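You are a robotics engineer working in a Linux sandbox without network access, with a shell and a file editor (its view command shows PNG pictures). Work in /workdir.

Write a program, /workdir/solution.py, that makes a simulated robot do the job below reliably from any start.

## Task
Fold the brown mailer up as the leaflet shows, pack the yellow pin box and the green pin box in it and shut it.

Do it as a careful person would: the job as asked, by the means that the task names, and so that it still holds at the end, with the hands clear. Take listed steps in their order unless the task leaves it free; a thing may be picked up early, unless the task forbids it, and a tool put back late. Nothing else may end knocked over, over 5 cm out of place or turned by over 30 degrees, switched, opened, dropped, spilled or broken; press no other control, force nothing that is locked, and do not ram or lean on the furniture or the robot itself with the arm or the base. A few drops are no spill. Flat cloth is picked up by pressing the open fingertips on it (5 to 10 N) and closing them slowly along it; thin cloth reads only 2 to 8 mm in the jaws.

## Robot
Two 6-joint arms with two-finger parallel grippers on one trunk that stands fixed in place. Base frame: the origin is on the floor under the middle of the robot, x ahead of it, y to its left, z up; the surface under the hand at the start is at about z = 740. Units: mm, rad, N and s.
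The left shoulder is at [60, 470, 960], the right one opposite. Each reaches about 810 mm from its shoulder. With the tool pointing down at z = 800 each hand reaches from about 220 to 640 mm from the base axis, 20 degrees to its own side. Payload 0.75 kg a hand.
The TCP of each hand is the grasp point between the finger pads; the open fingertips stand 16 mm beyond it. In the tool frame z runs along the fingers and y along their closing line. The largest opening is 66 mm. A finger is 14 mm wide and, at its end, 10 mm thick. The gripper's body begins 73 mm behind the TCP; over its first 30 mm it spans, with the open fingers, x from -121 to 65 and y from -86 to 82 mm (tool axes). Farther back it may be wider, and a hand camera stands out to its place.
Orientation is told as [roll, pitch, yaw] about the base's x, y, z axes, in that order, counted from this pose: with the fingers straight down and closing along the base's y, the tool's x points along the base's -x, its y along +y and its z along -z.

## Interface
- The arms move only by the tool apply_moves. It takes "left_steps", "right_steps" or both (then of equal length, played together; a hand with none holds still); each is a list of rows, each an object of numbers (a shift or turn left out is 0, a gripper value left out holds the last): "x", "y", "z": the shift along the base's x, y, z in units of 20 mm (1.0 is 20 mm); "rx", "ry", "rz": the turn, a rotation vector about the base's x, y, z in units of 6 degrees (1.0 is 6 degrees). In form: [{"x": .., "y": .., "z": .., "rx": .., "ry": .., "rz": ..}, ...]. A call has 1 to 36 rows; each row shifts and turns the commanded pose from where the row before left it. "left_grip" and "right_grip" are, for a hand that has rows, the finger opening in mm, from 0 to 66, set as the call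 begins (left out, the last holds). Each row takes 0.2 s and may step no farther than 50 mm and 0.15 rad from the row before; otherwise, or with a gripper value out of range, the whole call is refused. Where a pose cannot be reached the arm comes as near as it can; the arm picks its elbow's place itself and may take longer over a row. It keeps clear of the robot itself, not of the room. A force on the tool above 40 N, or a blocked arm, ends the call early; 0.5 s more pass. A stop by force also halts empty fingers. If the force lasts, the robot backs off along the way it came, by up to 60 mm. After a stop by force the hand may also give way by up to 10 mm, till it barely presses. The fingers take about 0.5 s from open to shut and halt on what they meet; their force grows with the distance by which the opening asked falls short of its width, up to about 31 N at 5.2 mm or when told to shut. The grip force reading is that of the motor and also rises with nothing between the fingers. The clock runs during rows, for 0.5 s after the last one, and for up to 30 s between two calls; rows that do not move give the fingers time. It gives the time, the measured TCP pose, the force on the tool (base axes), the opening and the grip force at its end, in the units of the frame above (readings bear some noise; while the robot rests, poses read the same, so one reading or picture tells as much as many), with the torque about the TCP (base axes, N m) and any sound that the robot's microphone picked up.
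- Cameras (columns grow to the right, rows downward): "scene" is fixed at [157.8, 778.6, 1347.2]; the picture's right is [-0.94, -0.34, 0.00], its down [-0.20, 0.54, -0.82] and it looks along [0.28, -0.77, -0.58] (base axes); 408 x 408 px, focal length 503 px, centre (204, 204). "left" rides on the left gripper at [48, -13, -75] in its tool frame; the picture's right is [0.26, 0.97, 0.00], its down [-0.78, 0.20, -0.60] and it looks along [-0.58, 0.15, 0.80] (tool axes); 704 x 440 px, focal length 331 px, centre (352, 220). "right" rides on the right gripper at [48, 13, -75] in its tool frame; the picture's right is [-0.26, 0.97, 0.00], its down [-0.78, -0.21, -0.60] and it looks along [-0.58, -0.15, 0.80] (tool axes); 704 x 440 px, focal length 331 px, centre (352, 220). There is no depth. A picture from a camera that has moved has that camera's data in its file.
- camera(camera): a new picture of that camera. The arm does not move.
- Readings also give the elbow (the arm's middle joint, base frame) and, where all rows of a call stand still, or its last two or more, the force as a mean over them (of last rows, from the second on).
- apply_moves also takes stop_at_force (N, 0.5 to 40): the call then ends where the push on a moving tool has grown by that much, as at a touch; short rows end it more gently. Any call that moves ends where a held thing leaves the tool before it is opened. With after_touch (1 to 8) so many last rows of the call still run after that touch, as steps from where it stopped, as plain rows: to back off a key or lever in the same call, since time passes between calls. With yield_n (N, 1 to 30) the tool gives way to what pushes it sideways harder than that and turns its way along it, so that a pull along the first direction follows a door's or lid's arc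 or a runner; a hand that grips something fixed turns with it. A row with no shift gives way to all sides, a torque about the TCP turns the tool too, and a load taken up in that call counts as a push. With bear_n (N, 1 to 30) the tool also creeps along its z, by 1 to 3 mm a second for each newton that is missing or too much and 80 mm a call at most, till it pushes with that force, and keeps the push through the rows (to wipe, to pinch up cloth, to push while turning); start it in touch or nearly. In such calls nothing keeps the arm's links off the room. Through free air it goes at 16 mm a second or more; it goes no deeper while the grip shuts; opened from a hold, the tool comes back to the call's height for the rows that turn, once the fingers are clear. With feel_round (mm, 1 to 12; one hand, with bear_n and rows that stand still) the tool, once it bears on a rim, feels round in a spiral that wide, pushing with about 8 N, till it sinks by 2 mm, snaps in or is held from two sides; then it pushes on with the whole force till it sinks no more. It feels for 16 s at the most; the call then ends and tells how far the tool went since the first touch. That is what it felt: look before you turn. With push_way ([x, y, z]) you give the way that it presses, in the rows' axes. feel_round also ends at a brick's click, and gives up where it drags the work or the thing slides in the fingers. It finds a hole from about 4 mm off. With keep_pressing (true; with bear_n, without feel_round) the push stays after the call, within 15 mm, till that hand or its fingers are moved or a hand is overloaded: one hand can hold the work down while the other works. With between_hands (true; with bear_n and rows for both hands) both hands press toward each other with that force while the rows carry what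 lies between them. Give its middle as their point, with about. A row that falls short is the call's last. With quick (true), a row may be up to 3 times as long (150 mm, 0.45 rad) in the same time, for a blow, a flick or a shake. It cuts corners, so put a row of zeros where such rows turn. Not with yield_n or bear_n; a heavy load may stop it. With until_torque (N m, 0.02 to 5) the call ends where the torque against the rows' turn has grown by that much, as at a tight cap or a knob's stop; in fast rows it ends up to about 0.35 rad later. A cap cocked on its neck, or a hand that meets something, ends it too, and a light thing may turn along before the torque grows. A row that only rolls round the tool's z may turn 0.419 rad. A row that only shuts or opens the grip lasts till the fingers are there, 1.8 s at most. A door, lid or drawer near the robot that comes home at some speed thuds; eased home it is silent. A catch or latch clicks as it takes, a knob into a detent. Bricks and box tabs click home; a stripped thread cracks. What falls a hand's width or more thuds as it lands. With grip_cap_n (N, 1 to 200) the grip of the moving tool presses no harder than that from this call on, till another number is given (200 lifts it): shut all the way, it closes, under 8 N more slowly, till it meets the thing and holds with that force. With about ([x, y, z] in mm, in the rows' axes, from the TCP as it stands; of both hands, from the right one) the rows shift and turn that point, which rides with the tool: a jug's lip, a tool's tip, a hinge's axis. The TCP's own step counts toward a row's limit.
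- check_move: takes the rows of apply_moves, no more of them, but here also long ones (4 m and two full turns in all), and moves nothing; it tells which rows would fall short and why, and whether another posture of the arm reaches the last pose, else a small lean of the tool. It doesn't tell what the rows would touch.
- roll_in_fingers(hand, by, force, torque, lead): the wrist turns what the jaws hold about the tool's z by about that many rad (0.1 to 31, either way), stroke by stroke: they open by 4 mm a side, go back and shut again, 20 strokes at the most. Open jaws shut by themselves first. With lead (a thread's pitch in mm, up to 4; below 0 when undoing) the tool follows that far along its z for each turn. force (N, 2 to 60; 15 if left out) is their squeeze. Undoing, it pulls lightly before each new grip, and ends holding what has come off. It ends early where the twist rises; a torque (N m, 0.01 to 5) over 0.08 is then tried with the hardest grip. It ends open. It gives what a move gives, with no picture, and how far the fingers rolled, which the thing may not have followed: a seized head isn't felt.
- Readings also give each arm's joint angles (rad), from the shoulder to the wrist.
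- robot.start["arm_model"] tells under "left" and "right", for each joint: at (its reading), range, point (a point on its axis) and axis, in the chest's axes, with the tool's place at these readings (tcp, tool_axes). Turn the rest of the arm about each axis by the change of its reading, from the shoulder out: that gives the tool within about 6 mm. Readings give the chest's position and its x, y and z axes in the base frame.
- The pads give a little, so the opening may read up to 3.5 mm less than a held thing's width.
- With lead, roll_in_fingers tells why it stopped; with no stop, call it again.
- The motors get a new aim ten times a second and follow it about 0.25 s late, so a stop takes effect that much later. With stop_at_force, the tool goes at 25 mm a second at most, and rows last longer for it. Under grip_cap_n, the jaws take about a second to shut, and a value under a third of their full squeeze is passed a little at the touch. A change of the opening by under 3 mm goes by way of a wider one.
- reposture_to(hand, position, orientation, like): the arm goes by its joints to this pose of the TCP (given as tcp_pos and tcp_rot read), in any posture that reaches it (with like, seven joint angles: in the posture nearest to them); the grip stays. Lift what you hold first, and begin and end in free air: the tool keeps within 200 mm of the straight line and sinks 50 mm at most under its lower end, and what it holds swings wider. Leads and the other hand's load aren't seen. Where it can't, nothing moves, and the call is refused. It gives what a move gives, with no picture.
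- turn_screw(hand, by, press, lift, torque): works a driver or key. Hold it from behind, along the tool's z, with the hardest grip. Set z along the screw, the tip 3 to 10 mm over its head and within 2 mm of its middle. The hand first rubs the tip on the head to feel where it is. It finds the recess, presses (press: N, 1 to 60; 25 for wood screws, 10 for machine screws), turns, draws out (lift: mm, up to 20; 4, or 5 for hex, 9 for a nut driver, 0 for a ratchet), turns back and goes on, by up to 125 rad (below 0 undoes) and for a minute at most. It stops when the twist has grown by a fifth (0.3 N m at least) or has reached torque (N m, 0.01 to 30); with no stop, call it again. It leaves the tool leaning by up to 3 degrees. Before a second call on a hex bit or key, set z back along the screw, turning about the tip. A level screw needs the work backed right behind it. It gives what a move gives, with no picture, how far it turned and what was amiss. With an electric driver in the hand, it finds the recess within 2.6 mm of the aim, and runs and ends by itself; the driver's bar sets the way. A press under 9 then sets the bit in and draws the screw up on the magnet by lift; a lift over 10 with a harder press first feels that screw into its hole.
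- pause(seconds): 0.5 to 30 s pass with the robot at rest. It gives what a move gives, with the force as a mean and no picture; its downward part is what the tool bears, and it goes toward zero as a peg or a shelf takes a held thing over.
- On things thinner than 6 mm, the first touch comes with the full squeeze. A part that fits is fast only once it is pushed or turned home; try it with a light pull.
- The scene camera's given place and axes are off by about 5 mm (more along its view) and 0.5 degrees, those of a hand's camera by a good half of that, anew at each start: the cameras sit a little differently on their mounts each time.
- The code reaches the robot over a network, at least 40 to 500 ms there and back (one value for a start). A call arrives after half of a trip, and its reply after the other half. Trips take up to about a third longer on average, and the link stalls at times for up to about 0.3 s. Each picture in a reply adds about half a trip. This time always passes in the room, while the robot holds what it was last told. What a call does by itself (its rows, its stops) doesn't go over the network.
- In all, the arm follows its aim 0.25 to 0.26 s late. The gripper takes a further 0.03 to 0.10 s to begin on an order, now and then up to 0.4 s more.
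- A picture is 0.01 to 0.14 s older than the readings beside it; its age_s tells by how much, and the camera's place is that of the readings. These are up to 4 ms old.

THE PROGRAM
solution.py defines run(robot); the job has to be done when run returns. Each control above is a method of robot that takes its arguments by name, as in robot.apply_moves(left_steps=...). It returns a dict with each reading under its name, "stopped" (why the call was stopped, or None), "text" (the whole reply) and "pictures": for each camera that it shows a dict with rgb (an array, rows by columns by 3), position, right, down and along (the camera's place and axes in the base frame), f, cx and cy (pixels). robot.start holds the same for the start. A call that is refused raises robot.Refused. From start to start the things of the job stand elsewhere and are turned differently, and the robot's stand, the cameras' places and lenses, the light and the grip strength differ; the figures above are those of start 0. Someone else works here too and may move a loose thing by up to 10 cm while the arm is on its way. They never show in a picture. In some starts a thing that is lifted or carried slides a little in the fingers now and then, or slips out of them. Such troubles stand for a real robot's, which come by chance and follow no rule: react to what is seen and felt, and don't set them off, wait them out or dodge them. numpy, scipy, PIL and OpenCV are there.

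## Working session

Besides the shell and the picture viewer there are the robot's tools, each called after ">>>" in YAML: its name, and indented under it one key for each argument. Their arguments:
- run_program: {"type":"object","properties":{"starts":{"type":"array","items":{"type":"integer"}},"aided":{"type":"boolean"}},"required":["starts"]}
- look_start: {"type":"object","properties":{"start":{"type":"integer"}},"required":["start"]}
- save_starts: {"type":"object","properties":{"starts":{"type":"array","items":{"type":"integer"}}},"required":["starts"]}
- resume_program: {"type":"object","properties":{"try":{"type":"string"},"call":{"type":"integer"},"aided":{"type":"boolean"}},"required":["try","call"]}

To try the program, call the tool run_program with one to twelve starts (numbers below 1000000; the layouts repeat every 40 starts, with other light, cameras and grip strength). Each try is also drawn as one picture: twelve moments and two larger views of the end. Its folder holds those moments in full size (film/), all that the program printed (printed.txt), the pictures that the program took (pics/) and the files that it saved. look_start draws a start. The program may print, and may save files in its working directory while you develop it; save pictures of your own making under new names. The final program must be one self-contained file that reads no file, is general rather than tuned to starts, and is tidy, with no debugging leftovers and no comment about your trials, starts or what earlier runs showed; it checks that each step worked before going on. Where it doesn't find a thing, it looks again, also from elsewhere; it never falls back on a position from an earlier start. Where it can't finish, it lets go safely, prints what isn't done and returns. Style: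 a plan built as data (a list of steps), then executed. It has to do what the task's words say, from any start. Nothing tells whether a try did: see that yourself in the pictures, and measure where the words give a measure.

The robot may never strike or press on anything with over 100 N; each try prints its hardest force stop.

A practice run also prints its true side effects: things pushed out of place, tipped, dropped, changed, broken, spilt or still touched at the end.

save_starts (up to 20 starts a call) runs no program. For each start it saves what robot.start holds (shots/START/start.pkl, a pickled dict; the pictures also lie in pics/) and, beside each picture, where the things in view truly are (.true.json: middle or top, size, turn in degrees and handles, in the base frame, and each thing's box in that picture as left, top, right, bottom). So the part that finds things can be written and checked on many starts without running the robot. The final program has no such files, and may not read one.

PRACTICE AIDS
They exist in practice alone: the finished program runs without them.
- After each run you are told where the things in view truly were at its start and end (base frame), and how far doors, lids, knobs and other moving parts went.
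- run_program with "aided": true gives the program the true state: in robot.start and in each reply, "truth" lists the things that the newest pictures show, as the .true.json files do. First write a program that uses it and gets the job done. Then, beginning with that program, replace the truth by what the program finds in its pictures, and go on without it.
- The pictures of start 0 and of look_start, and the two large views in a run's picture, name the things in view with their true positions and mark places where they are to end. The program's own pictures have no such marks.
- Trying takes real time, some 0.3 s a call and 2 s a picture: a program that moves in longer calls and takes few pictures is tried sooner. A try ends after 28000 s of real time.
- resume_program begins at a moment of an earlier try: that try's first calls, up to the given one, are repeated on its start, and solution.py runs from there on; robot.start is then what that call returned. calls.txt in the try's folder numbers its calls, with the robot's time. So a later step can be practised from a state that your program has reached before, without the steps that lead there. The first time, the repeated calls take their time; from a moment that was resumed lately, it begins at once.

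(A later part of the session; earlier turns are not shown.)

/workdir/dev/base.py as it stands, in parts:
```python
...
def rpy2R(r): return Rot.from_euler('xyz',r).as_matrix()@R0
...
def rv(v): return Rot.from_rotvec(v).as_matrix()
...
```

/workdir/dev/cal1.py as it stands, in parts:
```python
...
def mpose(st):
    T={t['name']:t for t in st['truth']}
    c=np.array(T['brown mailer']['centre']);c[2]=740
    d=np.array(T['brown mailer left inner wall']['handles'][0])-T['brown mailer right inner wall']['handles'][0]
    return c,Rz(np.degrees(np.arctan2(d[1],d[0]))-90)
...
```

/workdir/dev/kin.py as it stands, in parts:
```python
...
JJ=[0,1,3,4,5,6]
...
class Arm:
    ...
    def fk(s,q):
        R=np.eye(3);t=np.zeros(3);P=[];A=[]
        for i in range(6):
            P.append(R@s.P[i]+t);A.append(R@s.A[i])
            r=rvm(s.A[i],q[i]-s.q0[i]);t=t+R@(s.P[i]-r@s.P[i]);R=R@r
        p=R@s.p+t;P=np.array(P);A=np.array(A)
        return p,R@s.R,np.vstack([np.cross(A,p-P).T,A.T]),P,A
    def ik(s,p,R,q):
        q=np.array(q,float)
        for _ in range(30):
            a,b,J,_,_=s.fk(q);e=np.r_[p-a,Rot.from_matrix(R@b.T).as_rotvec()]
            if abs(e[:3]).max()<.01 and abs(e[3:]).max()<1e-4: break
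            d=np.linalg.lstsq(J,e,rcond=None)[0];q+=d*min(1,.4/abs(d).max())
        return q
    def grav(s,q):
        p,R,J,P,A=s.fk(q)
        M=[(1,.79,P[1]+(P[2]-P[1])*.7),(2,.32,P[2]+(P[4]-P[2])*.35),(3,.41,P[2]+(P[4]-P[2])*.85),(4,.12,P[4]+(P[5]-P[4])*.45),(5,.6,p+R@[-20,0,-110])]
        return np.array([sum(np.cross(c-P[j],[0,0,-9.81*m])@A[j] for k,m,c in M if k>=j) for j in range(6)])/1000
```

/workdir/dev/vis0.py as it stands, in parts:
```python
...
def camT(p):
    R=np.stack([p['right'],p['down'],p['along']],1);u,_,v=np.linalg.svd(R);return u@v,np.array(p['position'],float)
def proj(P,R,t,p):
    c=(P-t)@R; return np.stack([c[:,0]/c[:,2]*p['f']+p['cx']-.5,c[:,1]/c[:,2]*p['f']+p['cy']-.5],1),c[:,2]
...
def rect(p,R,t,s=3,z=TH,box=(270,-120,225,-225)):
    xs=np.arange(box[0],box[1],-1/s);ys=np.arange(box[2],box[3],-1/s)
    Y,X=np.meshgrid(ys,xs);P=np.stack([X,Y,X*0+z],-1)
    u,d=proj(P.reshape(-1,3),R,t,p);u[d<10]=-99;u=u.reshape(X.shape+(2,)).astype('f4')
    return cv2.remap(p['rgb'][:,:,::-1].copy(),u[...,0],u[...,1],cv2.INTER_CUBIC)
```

View /workdir/dev/s.png

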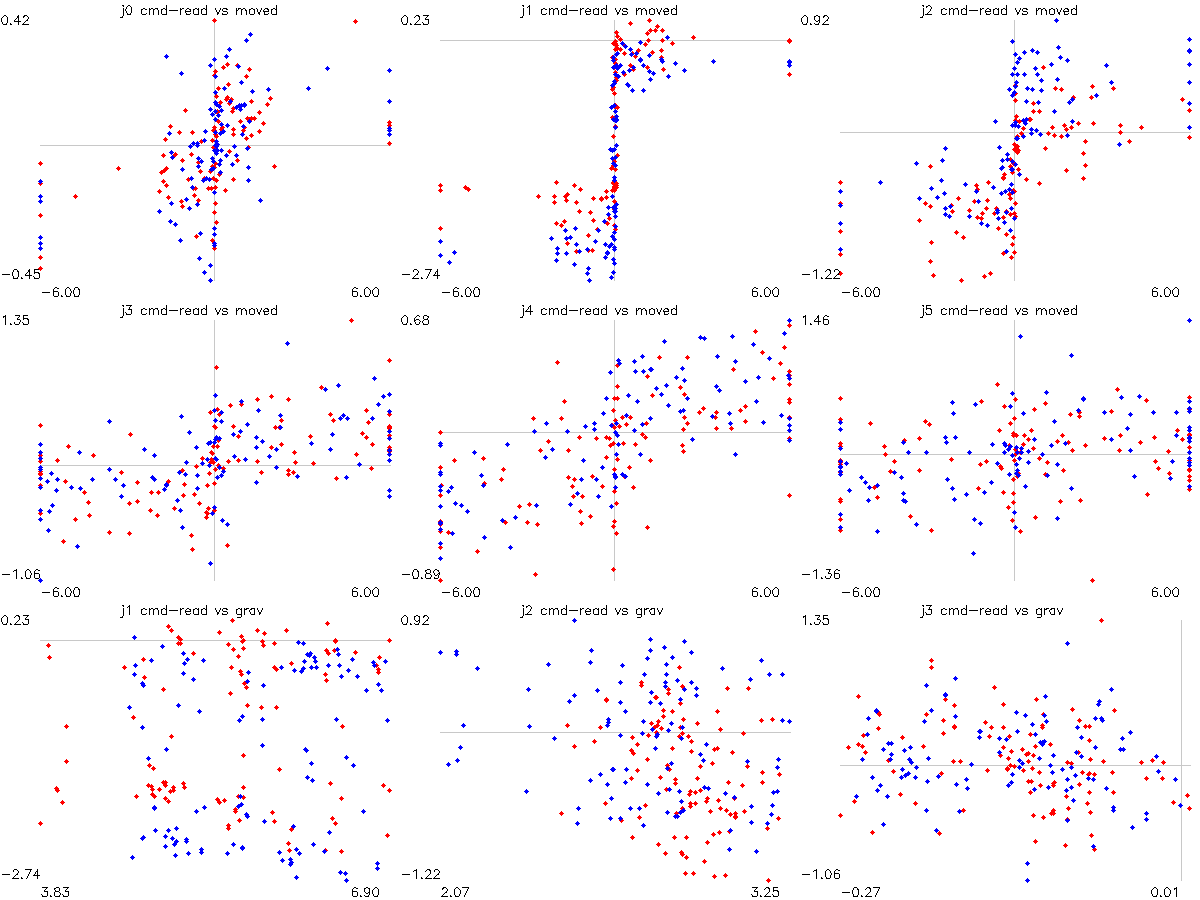

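```bash
cd /workdir; cat > dev/cal4.py <<'E'
import sys;sys.path.insert(0,'dev')
from base import *; from kin import *
from cal1 import mpose
np.set_printoptions(precision=2,suppress=True,linewidth=200)
res=pickle.load(open('dev/cal1.pkl','rb'))
def sk(a): return np.array([[0,-a[2],a[1]],[a[2],0,-a[0]],[-a[1],a[0],0]])
for run in res:
    st,out=pickle.load(open(f'runs/{run}/out.pkl','rb'));c,Rm=mpose(st)
    for H in('left','right'):
        arm=Arm(st,H);D=[];qp=arm.q0
        for h,pc,Rcm,r,Rc,tc,R2,t2,A in res[run]:
            if h!=H: continue
            q=np.array(r[h+'_joint angles'])[JJ];p=np.array(r[h+'_tcp_pos']);R=rpy2R(r[h+'_tcp_rot']);q=arm.ik(p,R,q)
            B=np.kron(np.eye(2),Rm.T);C=np.linalg.inv(B.T@A@B)*9
            G=np.eye(6);G[:3,3:]=-sk(p-t2);C=G@C@G.T+np.diag([.3]*3+[.001]*3)**2
            D.append((q,R.T@(tc-p),R.T@Rc,arm.grav(q),np.tanh((q-qp)/.02),R2,t2,np.linalg.cholesky(np.linalg.inv(C)).T));qp=q
        print(run,H,len(D))
        for mode in ('','k','b','d','kbd'):
            pr=np.r_[[.06]*6,[2]*3,[.005]*3,[1,1,1,.01],np.array([0,.3,.3,3,3,0])/57*('k' in mode),np.array([0,0,0,.5,.5,0])/57*('b' in mode),np.ones(6)*.3/57*('d' in mode)]+1e-9
            x=np.zeros(len(pr))
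            for it in range(6):
                Js=[];es=[];E=[]
                for q,m,M,g,dr,R2,t2,L in D:
                    sg=np.tanh(g/.02)
                    p,R,J=arm.fk(q+x[:6]+x[16:22]*g+x[22:28]*sg+x[28:34]*dr)[:3]
                    Rb=rv([0,0,x[15]]);Rt=Rb@R2@(rv(x[9:12])@M).T;pt=Rb@(t2-c)+c+x[12:15]-Rt@(m+x[6:9])
                    e=np.r_[pt-p,Rot.from_matrix(Rt@R.T).as_rotvec()]
                    Jm=np.block([[R,sk(R@m)@R],[np.zeros((3,3)),R]])
                    Jb=-np.block([[np.eye(3),np.cross([0,0,1],p-c)[:,None]],[np.zeros((3,3)),np.array([[0],[0],[1]])]])
                    w=L@e;k=1/np.sqrt(1+(w@w)/(30 if it>1 else 1e9))
                    Js.append(k*L@np.c_[J,Jm,Jb,J*g,J*sg,J*dr]);es.append(k*w);E.append(e*[1,1,1,57,57,57])
                Js=np.vstack(Js)*pr;es=np.concatenate(es);x+=pr*np.linalg.solve(Js.T@Js+np.eye(len(x)),Js.T@es-x/pr)
            print(f'{mode:4s}',round(es@es),'off',x[:6]*57.3,'cam',x[6:9],'base',x[12:15],'k',x[17:21]*57 if 'k' in mode else '','b',x[25:27]*57 if 'b' in mode else '','d',x[28:]*57 if 'd' in mode else '','mad',1.5*np.median(abs(np.array(E)),0))
E
python3 dev/cal4.py
```

```text
006_start38 left 26
     79 off [ 2.46 -0.04  0.11 -4.09 -3.27  1.87] cam [-1.69 -1.47  1.84] base [ 2.27 -2.83  1.43] k  b  d  mad [0.63 0.54 0.75 0.1  0.12 0.11]
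k    73 off [ 2.45 -0.18 -0.04 -4.1  -3.32  1.88] cam [-1.52 -1.44  1.94] base [ 1.82 -2.11  1.17] k [ 0.01  0.11  0.34 -0.06] b  d  mad [0.65 0.58 0.71 0.12 0.11 0.13]
b    78 off [ 2.45 -0.03  0.13 -4.09 -3.27  1.89] cam [-1.67 -1.54  1.96] base [ 2.24 -2.8   1.15] k  b [0.04 0.  ] d  mad [0.64 0.54 0.73 0.09 0.13 0.12]
d    72 off [ 2.44 -0.12  0.24 -4.08 -3.3   1.91] cam [-1.48 -1.58  1.47] base [ 1.89 -2.25  1.73] k  b  d [-0.01 -0.02 -0.05 -0.03 -0.01  0.03] mad [0.72 0.55 0.6  0.1  0.13 0.12]
kbd  69 off [ 2.44 -0.15  0.08 -4.09 -3.33  1.91] cam [-1.42 -1.55  1.71] base [ 1.73 -2.    1.3 ] k [0.   0.08 0.25 0.05] b [ 0.01 -0.01] d [-0.01 -0.02 -0.04 -0.01 -0.01  0.03] mad [0.67 0.56 0.68 0.11 0.11 0.12]
006_start38 right 26
     96 off [-1.6  -0.1   0.23  2.7   1.03 -1.04] cam [-2.47 -1.08  3.4 ] base [-0.52 -0.51  0.23] k  b  d  mad [0.72 0.56 0.92 0.23 0.16 0.09]
k    84 off [-1.56 -0.11  0.11  2.64  1.04 -1.1 ] cam [-2.67 -1.19  2.23] base [-0.44 -0.44  1.45] k [ 0.    0.02 -0.7  -0.29] b  d  mad [0.63 0.47 0.79 0.2  0.17 0.07]
b    96 off [-1.59 -0.08  0.21  2.69  1.04 -1.06] cam [-2.45 -1.13  3.23] base [-0.52 -0.53  0.36] k  b [-0.03 -0.  ] d  mad [0.67 0.53 0.91 0.23 0.18 0.09]
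d    92 off [-1.58 -0.09  0.22  2.71  1.   -1.05] cam [-2.51 -1.15  3.13] base [-0.47 -0.46  0.44] k  b  d [-0.01  0.01  0.01  0.06 -0.    0.01] mad [0.65 0.67 0.75 0.22 0.14 0.07]
kbd  81 off [-1.55 -0.02 -0.01  2.65  1.03 -1.09] cam [-2.7  -1.18  2.1 ] base [-0.33 -0.25  1.38] k [-0.    0.05 -0.9  -0.3 ] b [ 0.06 -0.01] d [-0.01 -0.   -0.    0.02 -0.01  0.02] mad [0.62 0.58 0.8  0.17 0.15 0.08]
006_start11 left 26
     125 off [ 1.42 -0.06  0.03 -4.53  0.74  0.25] cam [-1.51 -1.28  0.73] base [-1.93  3.13  1.45] k  b  d  mad [0.37 0.33 0.46 0.1  0.07 0.07]
k    122 off [ 1.41  0.52 -0.32 -4.51  0.8   0.23] cam [-1.55 -1.38  0.85] base [-1.35  2.2   0.55] k [-0.04  0.02  0.05 -0.14] b  d  mad [0.44 0.42 0.36 0.09 0.08 0.07]
b    124 off [ 1.41 -0.05  0.05 -4.53  0.74  0.26] cam [-1.47 -1.33  0.78] base [-1.97  3.19  1.3 ] k  b [ 0.03 -0.01] d  mad [0.36 0.36 0.46 0.1  0.07 0.07]
d    125 off [ 1.42  0.04 -0.09 -4.53  0.76  0.21] cam [-1.59 -1.26  1.09] base [-1.63  2.67  0.94] k  b  d [0.01 0.01 0.05 0.01 0.04 0.01] mad [0.45 0.39 0.43 0.1  0.07 0.07]
kbd  120 off [ 1.42  0.58 -0.38 -4.52  0.8   0.23] cam [-1.61 -1.36  1.14] base [-1.21  1.99  0.2 ] k [-0.05  0.02 -0.02 -0.13] b [0.04 0.01] d [ 0.01  0.03  0.05  0.02  0.03 -0.  ] mad [0.38 0.44 0.39 0.08 0.08 0.07]
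006_start11 right 26
     65 off [ 2.02  0.42 -0.21 -5.35 -0.95  4.98] cam [-2.6   0.88  0.77] base [-0.33 -0.87 -0.03] k  b  d  mad [0.54 0.36 0.53 0.14 0.19 0.08]
k    61 off [ 2.02  0.34 -0.32 -5.36 -0.99  4.98] cam [-2.6   0.82  0.82] base [-0.46 -1.07 -0.01] k [0.   0.06 0.02 0.1 ] b  d  mad [0.5  0.42 0.5  0.15 0.17 0.07]
b    64 off [ 2.02  0.42 -0.21 -5.35 -0.95  4.98] cam [-2.61  0.88  0.89] base [-0.32 -0.84 -0.15] k  b [0.01 0.02] d  mad [0.52 0.4  0.54 0.13 0.19 0.08]
d    62 off [ 2.03  0.45 -0.25 -5.34 -0.96  4.98] cam [-2.54  0.87  0.66] base [-0.29 -0.81 -0.05] k  b  d [-0.01  0.    0.01  0.02 -0.    0.02] mad [0.51 0.36 0.58 0.14 0.16 0.07]
kbd  57 off [ 2.03  0.39 -0.47 -5.35 -1.01  4.96] cam [-2.55  0.79  0.71] base [-0.38 -0.96 -0.16] k [ 0.    0.09 -0.03  0.17] b [ 0.01 -0.02] d [-0.01 -0.    0.01  0.02 -0.01  0.02] mad [0.48 0.43 0.5  0.12 0.17 0.07]
```

```bash
cd /workdir; cat > dev/fing.py <<'E'
import sys;sys.path.insert(0,'dev')
from base import *; from kin import *; from vis0 import *
np.set_printoptions(precision=1,suppress=True,linewidth=200)
st,out=pickle.load(open('runs/007_start38/out.pkl','rb'))
off={'left':np.radians([2.46,-.04,.11,-4.09,-3.27,1.87]),'right':np.radians([-1.6,-.1,.23,2.7,1.03,-1.04])}
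base={'left':np.array([2.27,-2.83,1.43]),'right':np.array([-.5,-.5,.2])}
A={h:Arm(st,h) for h in off};ims=[];V=[]
for r,cam in out:
    T={}
    for h in off:
        p=np.array(r[h+'_tcp_pos']);R=rpy2R(r[h+'_tcp_rot']);q=A[h].ik(p,R,np.array(r[h+'_joint angles'])[JJ]);T[h]=A[h].fk(q+off[h])[:2]+(p,R)
    Rc,tc=camT(cam);pt,Rt,p,R=T['right'];Rc=Rt@R.T@Rc;tc=pt+Rt@(R.T@(tc-p)+[-2.47,-1.08,3.4])-base['right']
    pl,Rl=T['left'][:2];pl=pl-base['left'];V.append((cam,Rl.T@Rc,Rl.T@(tc-pl),r['left_grip_width']))
pickle.dump(V,open('dev/V.pkl','wb'))
def model(w):
    # z, half width x, inner y, outer y
    S=[(16,5,0,2),(0,9,0,7),(-73,30,8,30)];L=[]
    for g in(1,-1):
        C=[np.array([[x*a,g*(w/2+y),z] for a,y in((1,i),(1,o),(-1,o),(-1,i))]) for z,x,i,o in S]
        for c in C: L.append(np.vstack([c,c[:1]]))
        for k in range(4): L.append(np.array([c[k] for c in C]))
    return L
for k in(0,1,2,3):
    cam,R,t,w=V[k];s=2.4
    im=cv2.resize((255*(cam['rgb'][:,:,::-1]/255.)**.55).astype('u1'),None,fx=s,fy=s,interpolation=cv2.INTER_CUBIC)
    for l in model(w):
        cv2.polylines(im,[np.round((proj(l,R,t,cam)[0]+.5)*s).astype('i4')],False,(0,255,0),1)
    ims.append(im[::-1,::-1][:700,200:900])
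cv2.imwrite('dev/s.png',np.vstack([np.hstack(ims[:2]),np.hstack(ims[2:])]))
E
python3 dev/fing.py
```

```text
(no output)
```

View /workdir/dev/s.png

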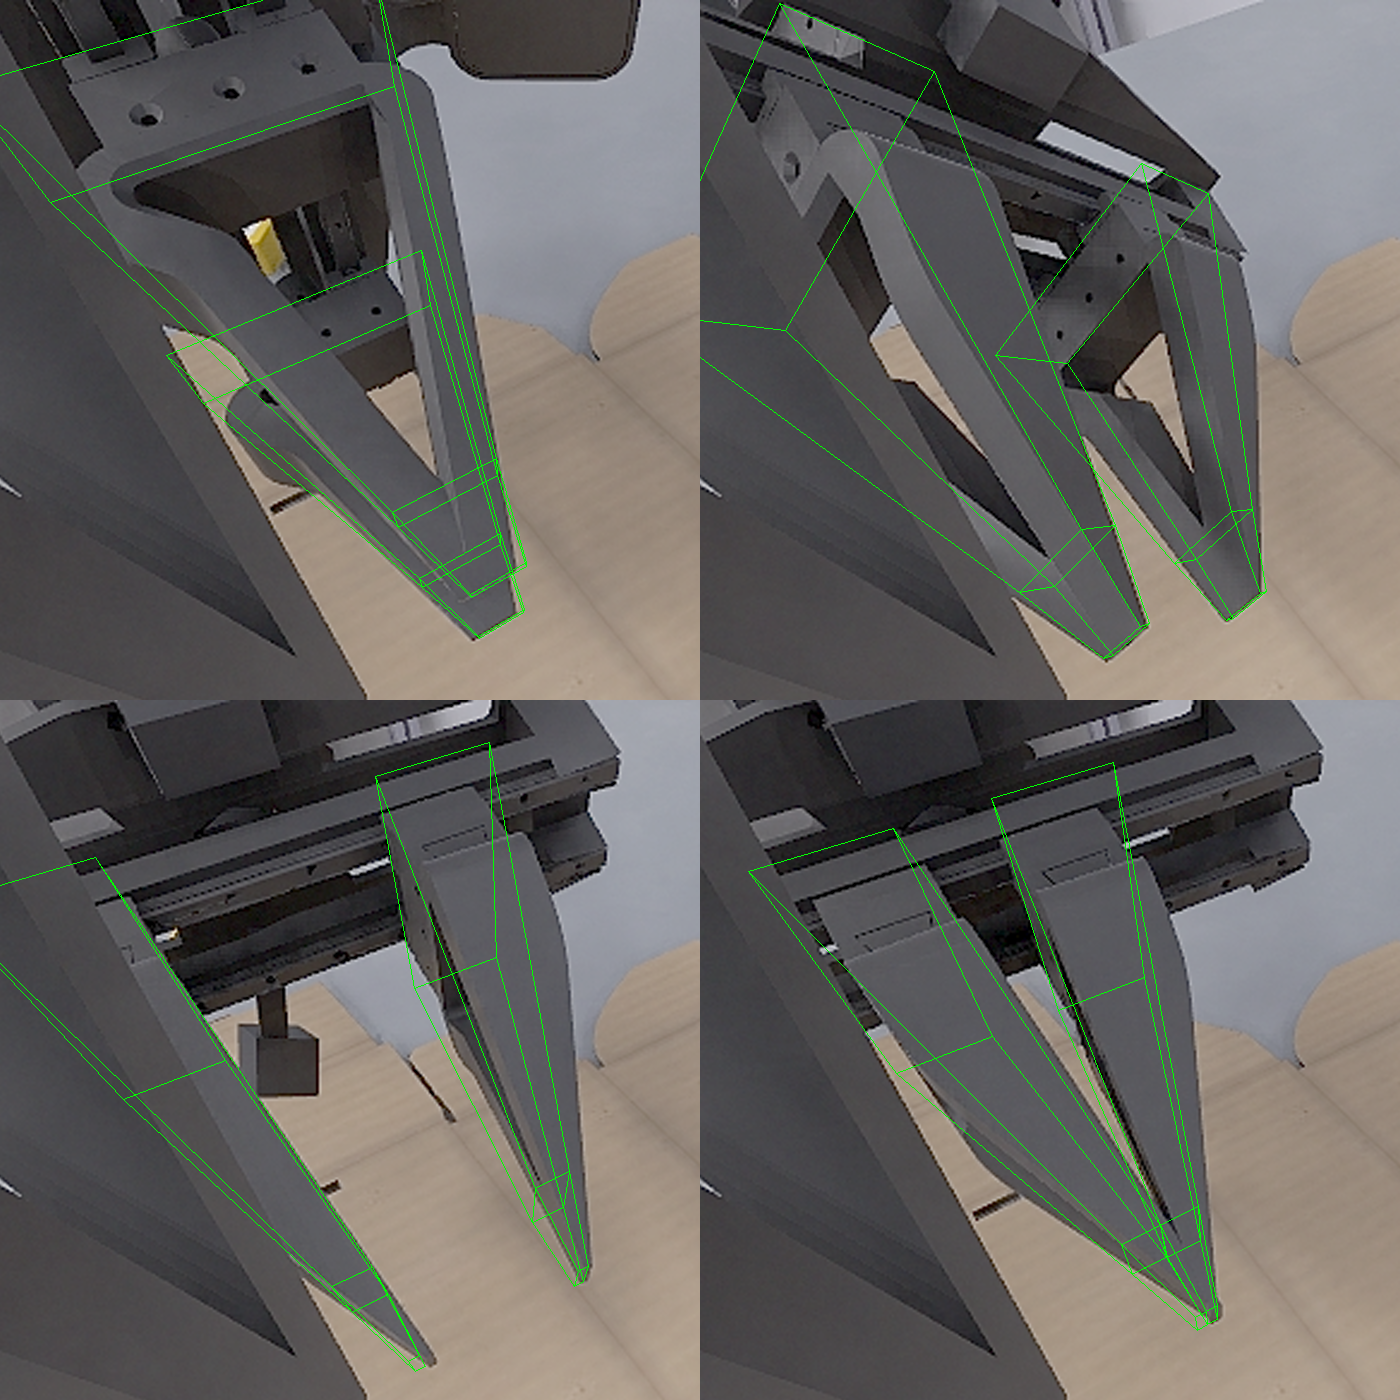

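```bash
cd /workdir; cat > dev/fing2.py <<'E'
import sys;sys.path.insert(0,'dev')
from base import *; from kin import *; from vis0 import *
np.set_printoptions(precision=2,suppress=True,linewidth=200)
# silhouette polylines in left-camera pixels (far side, two tip corners, near side)
G={'left':[[(437,260),(456,206),(470,181),(525,222)],[(205,196),(241,157),(243,122),(170,126)]]}
def line(L,a,b,w):
    t=(b-a)/np.linalg.norm(b-a);n=np.array([-t[1],t[0]]);k=np.linspace(.2,.85,16);u=a+k[:,None]*(b-a);s=np.arange(-w,w+.01,.5)
    X=u[:,None]+n*s[None,:,None];pr=ndi.map_coordinates(L,[X[...,1],X[...,0]],order=1)
    return u,n,s,ndi.gaussian_filter1d(pr,2,axis=1,order=1)
out={}
for h in('left','right'):
  C=[];Rs=[];ts=[]
  for i in range(40):
    st=pickle.load(open(f'shots/{i}/start.pkl','rb'));p=st['pictures'][h];L=np.log(np.clip(p['rgb'].astype('f4').mean(2),20,110))
    R=rpy2R(st[h+'_tcp_rot']);Rc,tc=camT(p);Rs.append(R.T@Rc);ts.append(R.T@(tc-st[h+'_tcp_pos']))
    if h=='right': L=L[:,::-1]
    row=[]
    for P in G['left']:
        P=np.array(P,float);mid=P.mean(0)
        for w in(16,5,3):
            ls=[]
            for a,b in zip(P,P[1:]):
                u,n,s,g=line(L,a,b,w);g*=np.sign(((a+b)/2-mid)@n)
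                k=np.clip(g.argmax(1),1,len(s)-2);ii=np.arange(len(k));g0,g1,g2=g[ii,k-1],g[ii,k],g[ii,k+1]
                off=s[k]+.5*np.clip(.5*(g0-g2)/np.minimum(g0-2*g1+g2,-1e-6),-1,1)
                v=cv2.fitLine((u+n*off[:,None]).astype('f4'),cv2.DIST_WELSCH,0,.01,.01).ravel();nn=np.array([-v[1],v[0]]);ls.append((nn,nn@v[2:]))
            X=lambda a,b:np.linalg.solve([a[0],b[0]],[a[1],b[1]])
            P=np.array([P[0]-ls[0][0]*(P[0]@ls[0][0]-ls[0][1]),X(ls[0],ls[1]),X(ls[1],ls[2]),P[3]-ls[2][0]*(P[3]@ls[2][0]-ls[2][1])])
        if h=='right': P[:,0]=703-P[:,0]
        d=np.c_[(P+.5-[352,220])/p['f'],np.ones(4)]@Rs[-1].T
        row.append(d/d[:,2:])
    C.append(row)
  C=np.array(C);t=np.mean(ts,0);print(h,'cam',t,np.std(ts,0),Rot.from_matrix(Rs).mean().as_matrix(),p['f'])
  Q=t+C*(16-t[2]);M=np.median(Q,0);print(M.reshape(-1,3),'\n',1.5*np.median(abs(Q-M),0).reshape(-1,3)[:,:2].T)
E
python3 dev/fing2.py; python3 - <<'E'
import cv2,numpy as np
im=cv2.imread('/workdir/runs/005_start0/pics/030_left.png')
im=(255*(im/255.)**.55).astype('u1')
cv2.imwrite('/workdir/dev/s.png',cv2.resize(im[90:290,160:560],None,fx=3,fy=3,interpolation=cv2.INTER_CUBIC))
E
```

```text
left cam [ 48.03 -12.7  -74.16] [1.06 1.01 0.21] [[ 0.26 -0.78 -0.58]
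 [ 0.97  0.21  0.15]
 [-0.   -0.6   0.8 ]] 331.4
[[-22.85  44.42  16.  ]
 [ -4.31  32.03  16.  ]
 [  8.6   33.38  16.  ]
 [  0.51  61.82  16.  ]
 [-20.65 -42.12  16.  ]
 [ -1.78 -33.38  16.  ]
 [  9.15 -33.41  16.  ]
 [  1.88 -52.97  16.  ]] 
 [[2.03 8.75 4.4  2.88 1.22 4.73 2.69 2.68]
 [4.72 1.64 2.55 0.48 3.01 2.3  2.67 0.18]]
right cam [ 48.45  12.79 -74.42] [0.78 0.75 0.15] [[-0.26 -0.78 -0.58]
 [ 0.97 -0.21 -0.15]
 [-0.   -0.6   0.8 ]] 331.4
[[-22.28 -44.43  16.  ]
 [ -3.91 -31.77  16.  ]
 [  9.11 -33.56  16.  ]
 [  1.48 -61.52  16.  ]
 [-20.16  42.61  16.  ]
 [ -1.95  33.17  16.  ]
 [  9.64  33.43  16.  ]
 [  2.83  53.26  16.  ]] 
 [[2.43 5.77 1.72 1.95 1.57 3.67 1.41 2.09]
 [4.71 2.29 1.81 0.42 3.21 1.96 1.79 0.14]]
```

View /workdir/dev/s.png

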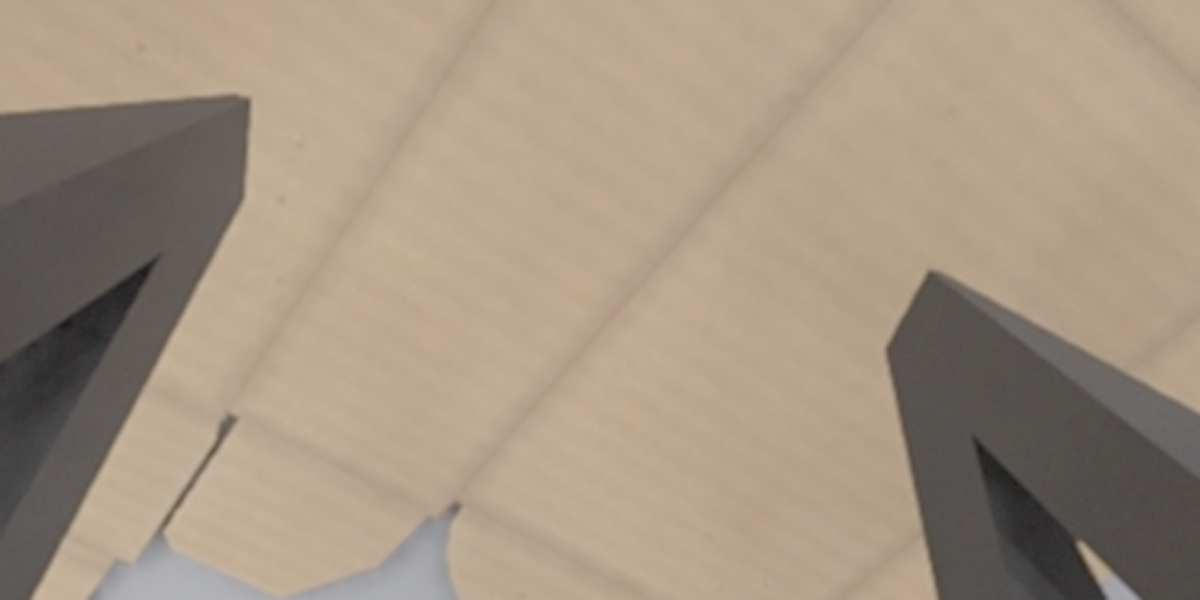

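```bash
cd /workdir; cat > dev/fing3.py <<'E'
import sys;sys.path.insert(0,'dev')
from base import *; from kin import *; from vis0 import *
np.set_printoptions(precision=2,suppress=True,linewidth=200)
M={('38','left'):[-1.69,-1.47,1.84],('38','right'):[-2.47,-1.08,3.4],('11','left'):[-1.51,-1.28,.73],('11','right'):[-2.6,.88,.77]}
for (s,h),m in M.items():
    st,out=pickle.load(open(f'runs/006_start{s}/out.pkl','rb'));o=[x for x in out if x[0]==h][:8]
    L=np.max([x[4]['rgb'].astype('f4').mean(2) for x in o],0);p=o[0][4];r=o[0][3]
    R=rpy2R(r[h+'_tcp_rot']);Rc,tc=camT(p);Rc=R.T@Rc;t=R.T@(tc-r[h+'_tcp_pos'])+m
    k=(cv2.resize(L,None,fx=4,fy=4,interpolation=cv2.INTER_CUBIC)<78).astype('u1')
    k[1000:]=0;k[:,:500]=0;k[:,2300:]=0
    for c in cv2.findContours(k,0,1)[0]:
        if cv2.contourArea(c)<3000: continue
        a=(cv2.approxPolyDP(c,5,True)[:,0]+.5)/4
        d=np.c_[(a-[352,220])/p['f'],np.ones(len(a))]@Rc.T;Q=t+d/d[:,2:]*(16-t[2])
        print(s,h,r[h+'_grip_width'],Q[:,:2].round(1).tolist())
E
python3 dev/fing3.py
```

```text
38 left 66.3 [[8.3, 33.5], [-1.3, 33.5], [-20.6, 47.0], [-11.0, 83.3], [-0.8, 75.6], [7.6, 39.5]]
38 left 66.3 [[9.2, -32.4], [9.1, -34.2], [-1.0, -65.4], [-52.2, -72.2], [-45.7, -48.2], [-0.8, -32.3]]
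38 right 65.8 [[8.2, -32.4], [8.4, -34.0], [-1.4, -77.9], [-9.6, -84.5], [-19.9, -45.1], [-1.4, -32.5]]
38 right 65.8 [[8.2, 33.5], [-2.0, 33.4], [-44.9, 50.0], [-49.6, 67.5], [-0.2, 61.4], [8.3, 35.1]]
11 left 65.9 [[6.7, 33.2], [-3.0, 33.1], [-21.6, 45.9], [-11.5, 84.2], [-3.5, 78.0], [6.8, 34.6]]
11 left 65.9 [[6.9, -32.7], [6.8, -34.8], [-3.5, -65.5], [-52.8, -72.2], [-46.4, -48.2], [-2.8, -32.6]]
11 right 66.1 [[7.5, -31.6], [7.6, -33.9], [-2.5, -79.3], [-10.9, -85.6], [-21.7, -45.3], [-2.0, -31.7]]
11 right 66.1 [[8.0, 34.4], [-2.4, 34.4], [-47.2, 50.7], [-52.8, 71.5], [-1.1, 65.1], [8.0, 35.8]]
```

```bash
cd /workdir; python3 - <<'E'
import pickle
st,out=pickle.load(open('runs/006_start38/out.pkl','rb'))
k0=set(out[0][3])|set(out[-1][3])
n=0
for o in out:
    e={k:v for k,v in o[3].items() if k not in set(st) and 'allow' not in k}
    if e or o[3]['stopped']: print(e,o[3]['stopped']);n+=1
    if n>5: break
E
cat > dev/layout.py <<'E'
import sys;sys.path.insert(0,'dev')
from base import *; from vis0 import *
import json
ims=[]
for i in (0,4,5,8,9,14,16,20,21,26,35,36):
    st=pickle.load(open(f'shots/{i}/start.pkl','rb'));o=0
    for c in('scene',):
        p=st['pictures'][c];R,t=camT(p)
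        im=rect(p,R,t,s=.3,z=740,box=(950,-50,700,-700))
        f=lambda x,y:(int((700-y)*.3),int((950-x)*.3))
        for g in(1,-1): cv2.circle(im,f(60,470*g),4,(0,0,255),-1);cv2.circle(im,f(60,470*g),int(600*.3),(0,0,255),1)
        cv2.line(im,f(170,700),f(170,-700),(0,255,255));cv2.putText(im,str(i),(5,25),0,0.8,(0,0,255),2)
    ims.append(im)
cv2.imwrite('dev/s.png',np.vstack([np.hstack(ims[r*3:r*3+3]) for r in range(4)]))
E
python3 dev/layout.py
```

```text
{'left hand out of reach, approached as far as the arm can': 'row 8 (row 8: the arm is stretched; short by 6.0 mm and 0.035 rad)'} None
{'right hand out of reach, approached as far as the arm can': 'row 5 (row 5: joint 2 at its end (1 is at the shoulder); short by 25.0 mm and 0.035 rad)'} None
```

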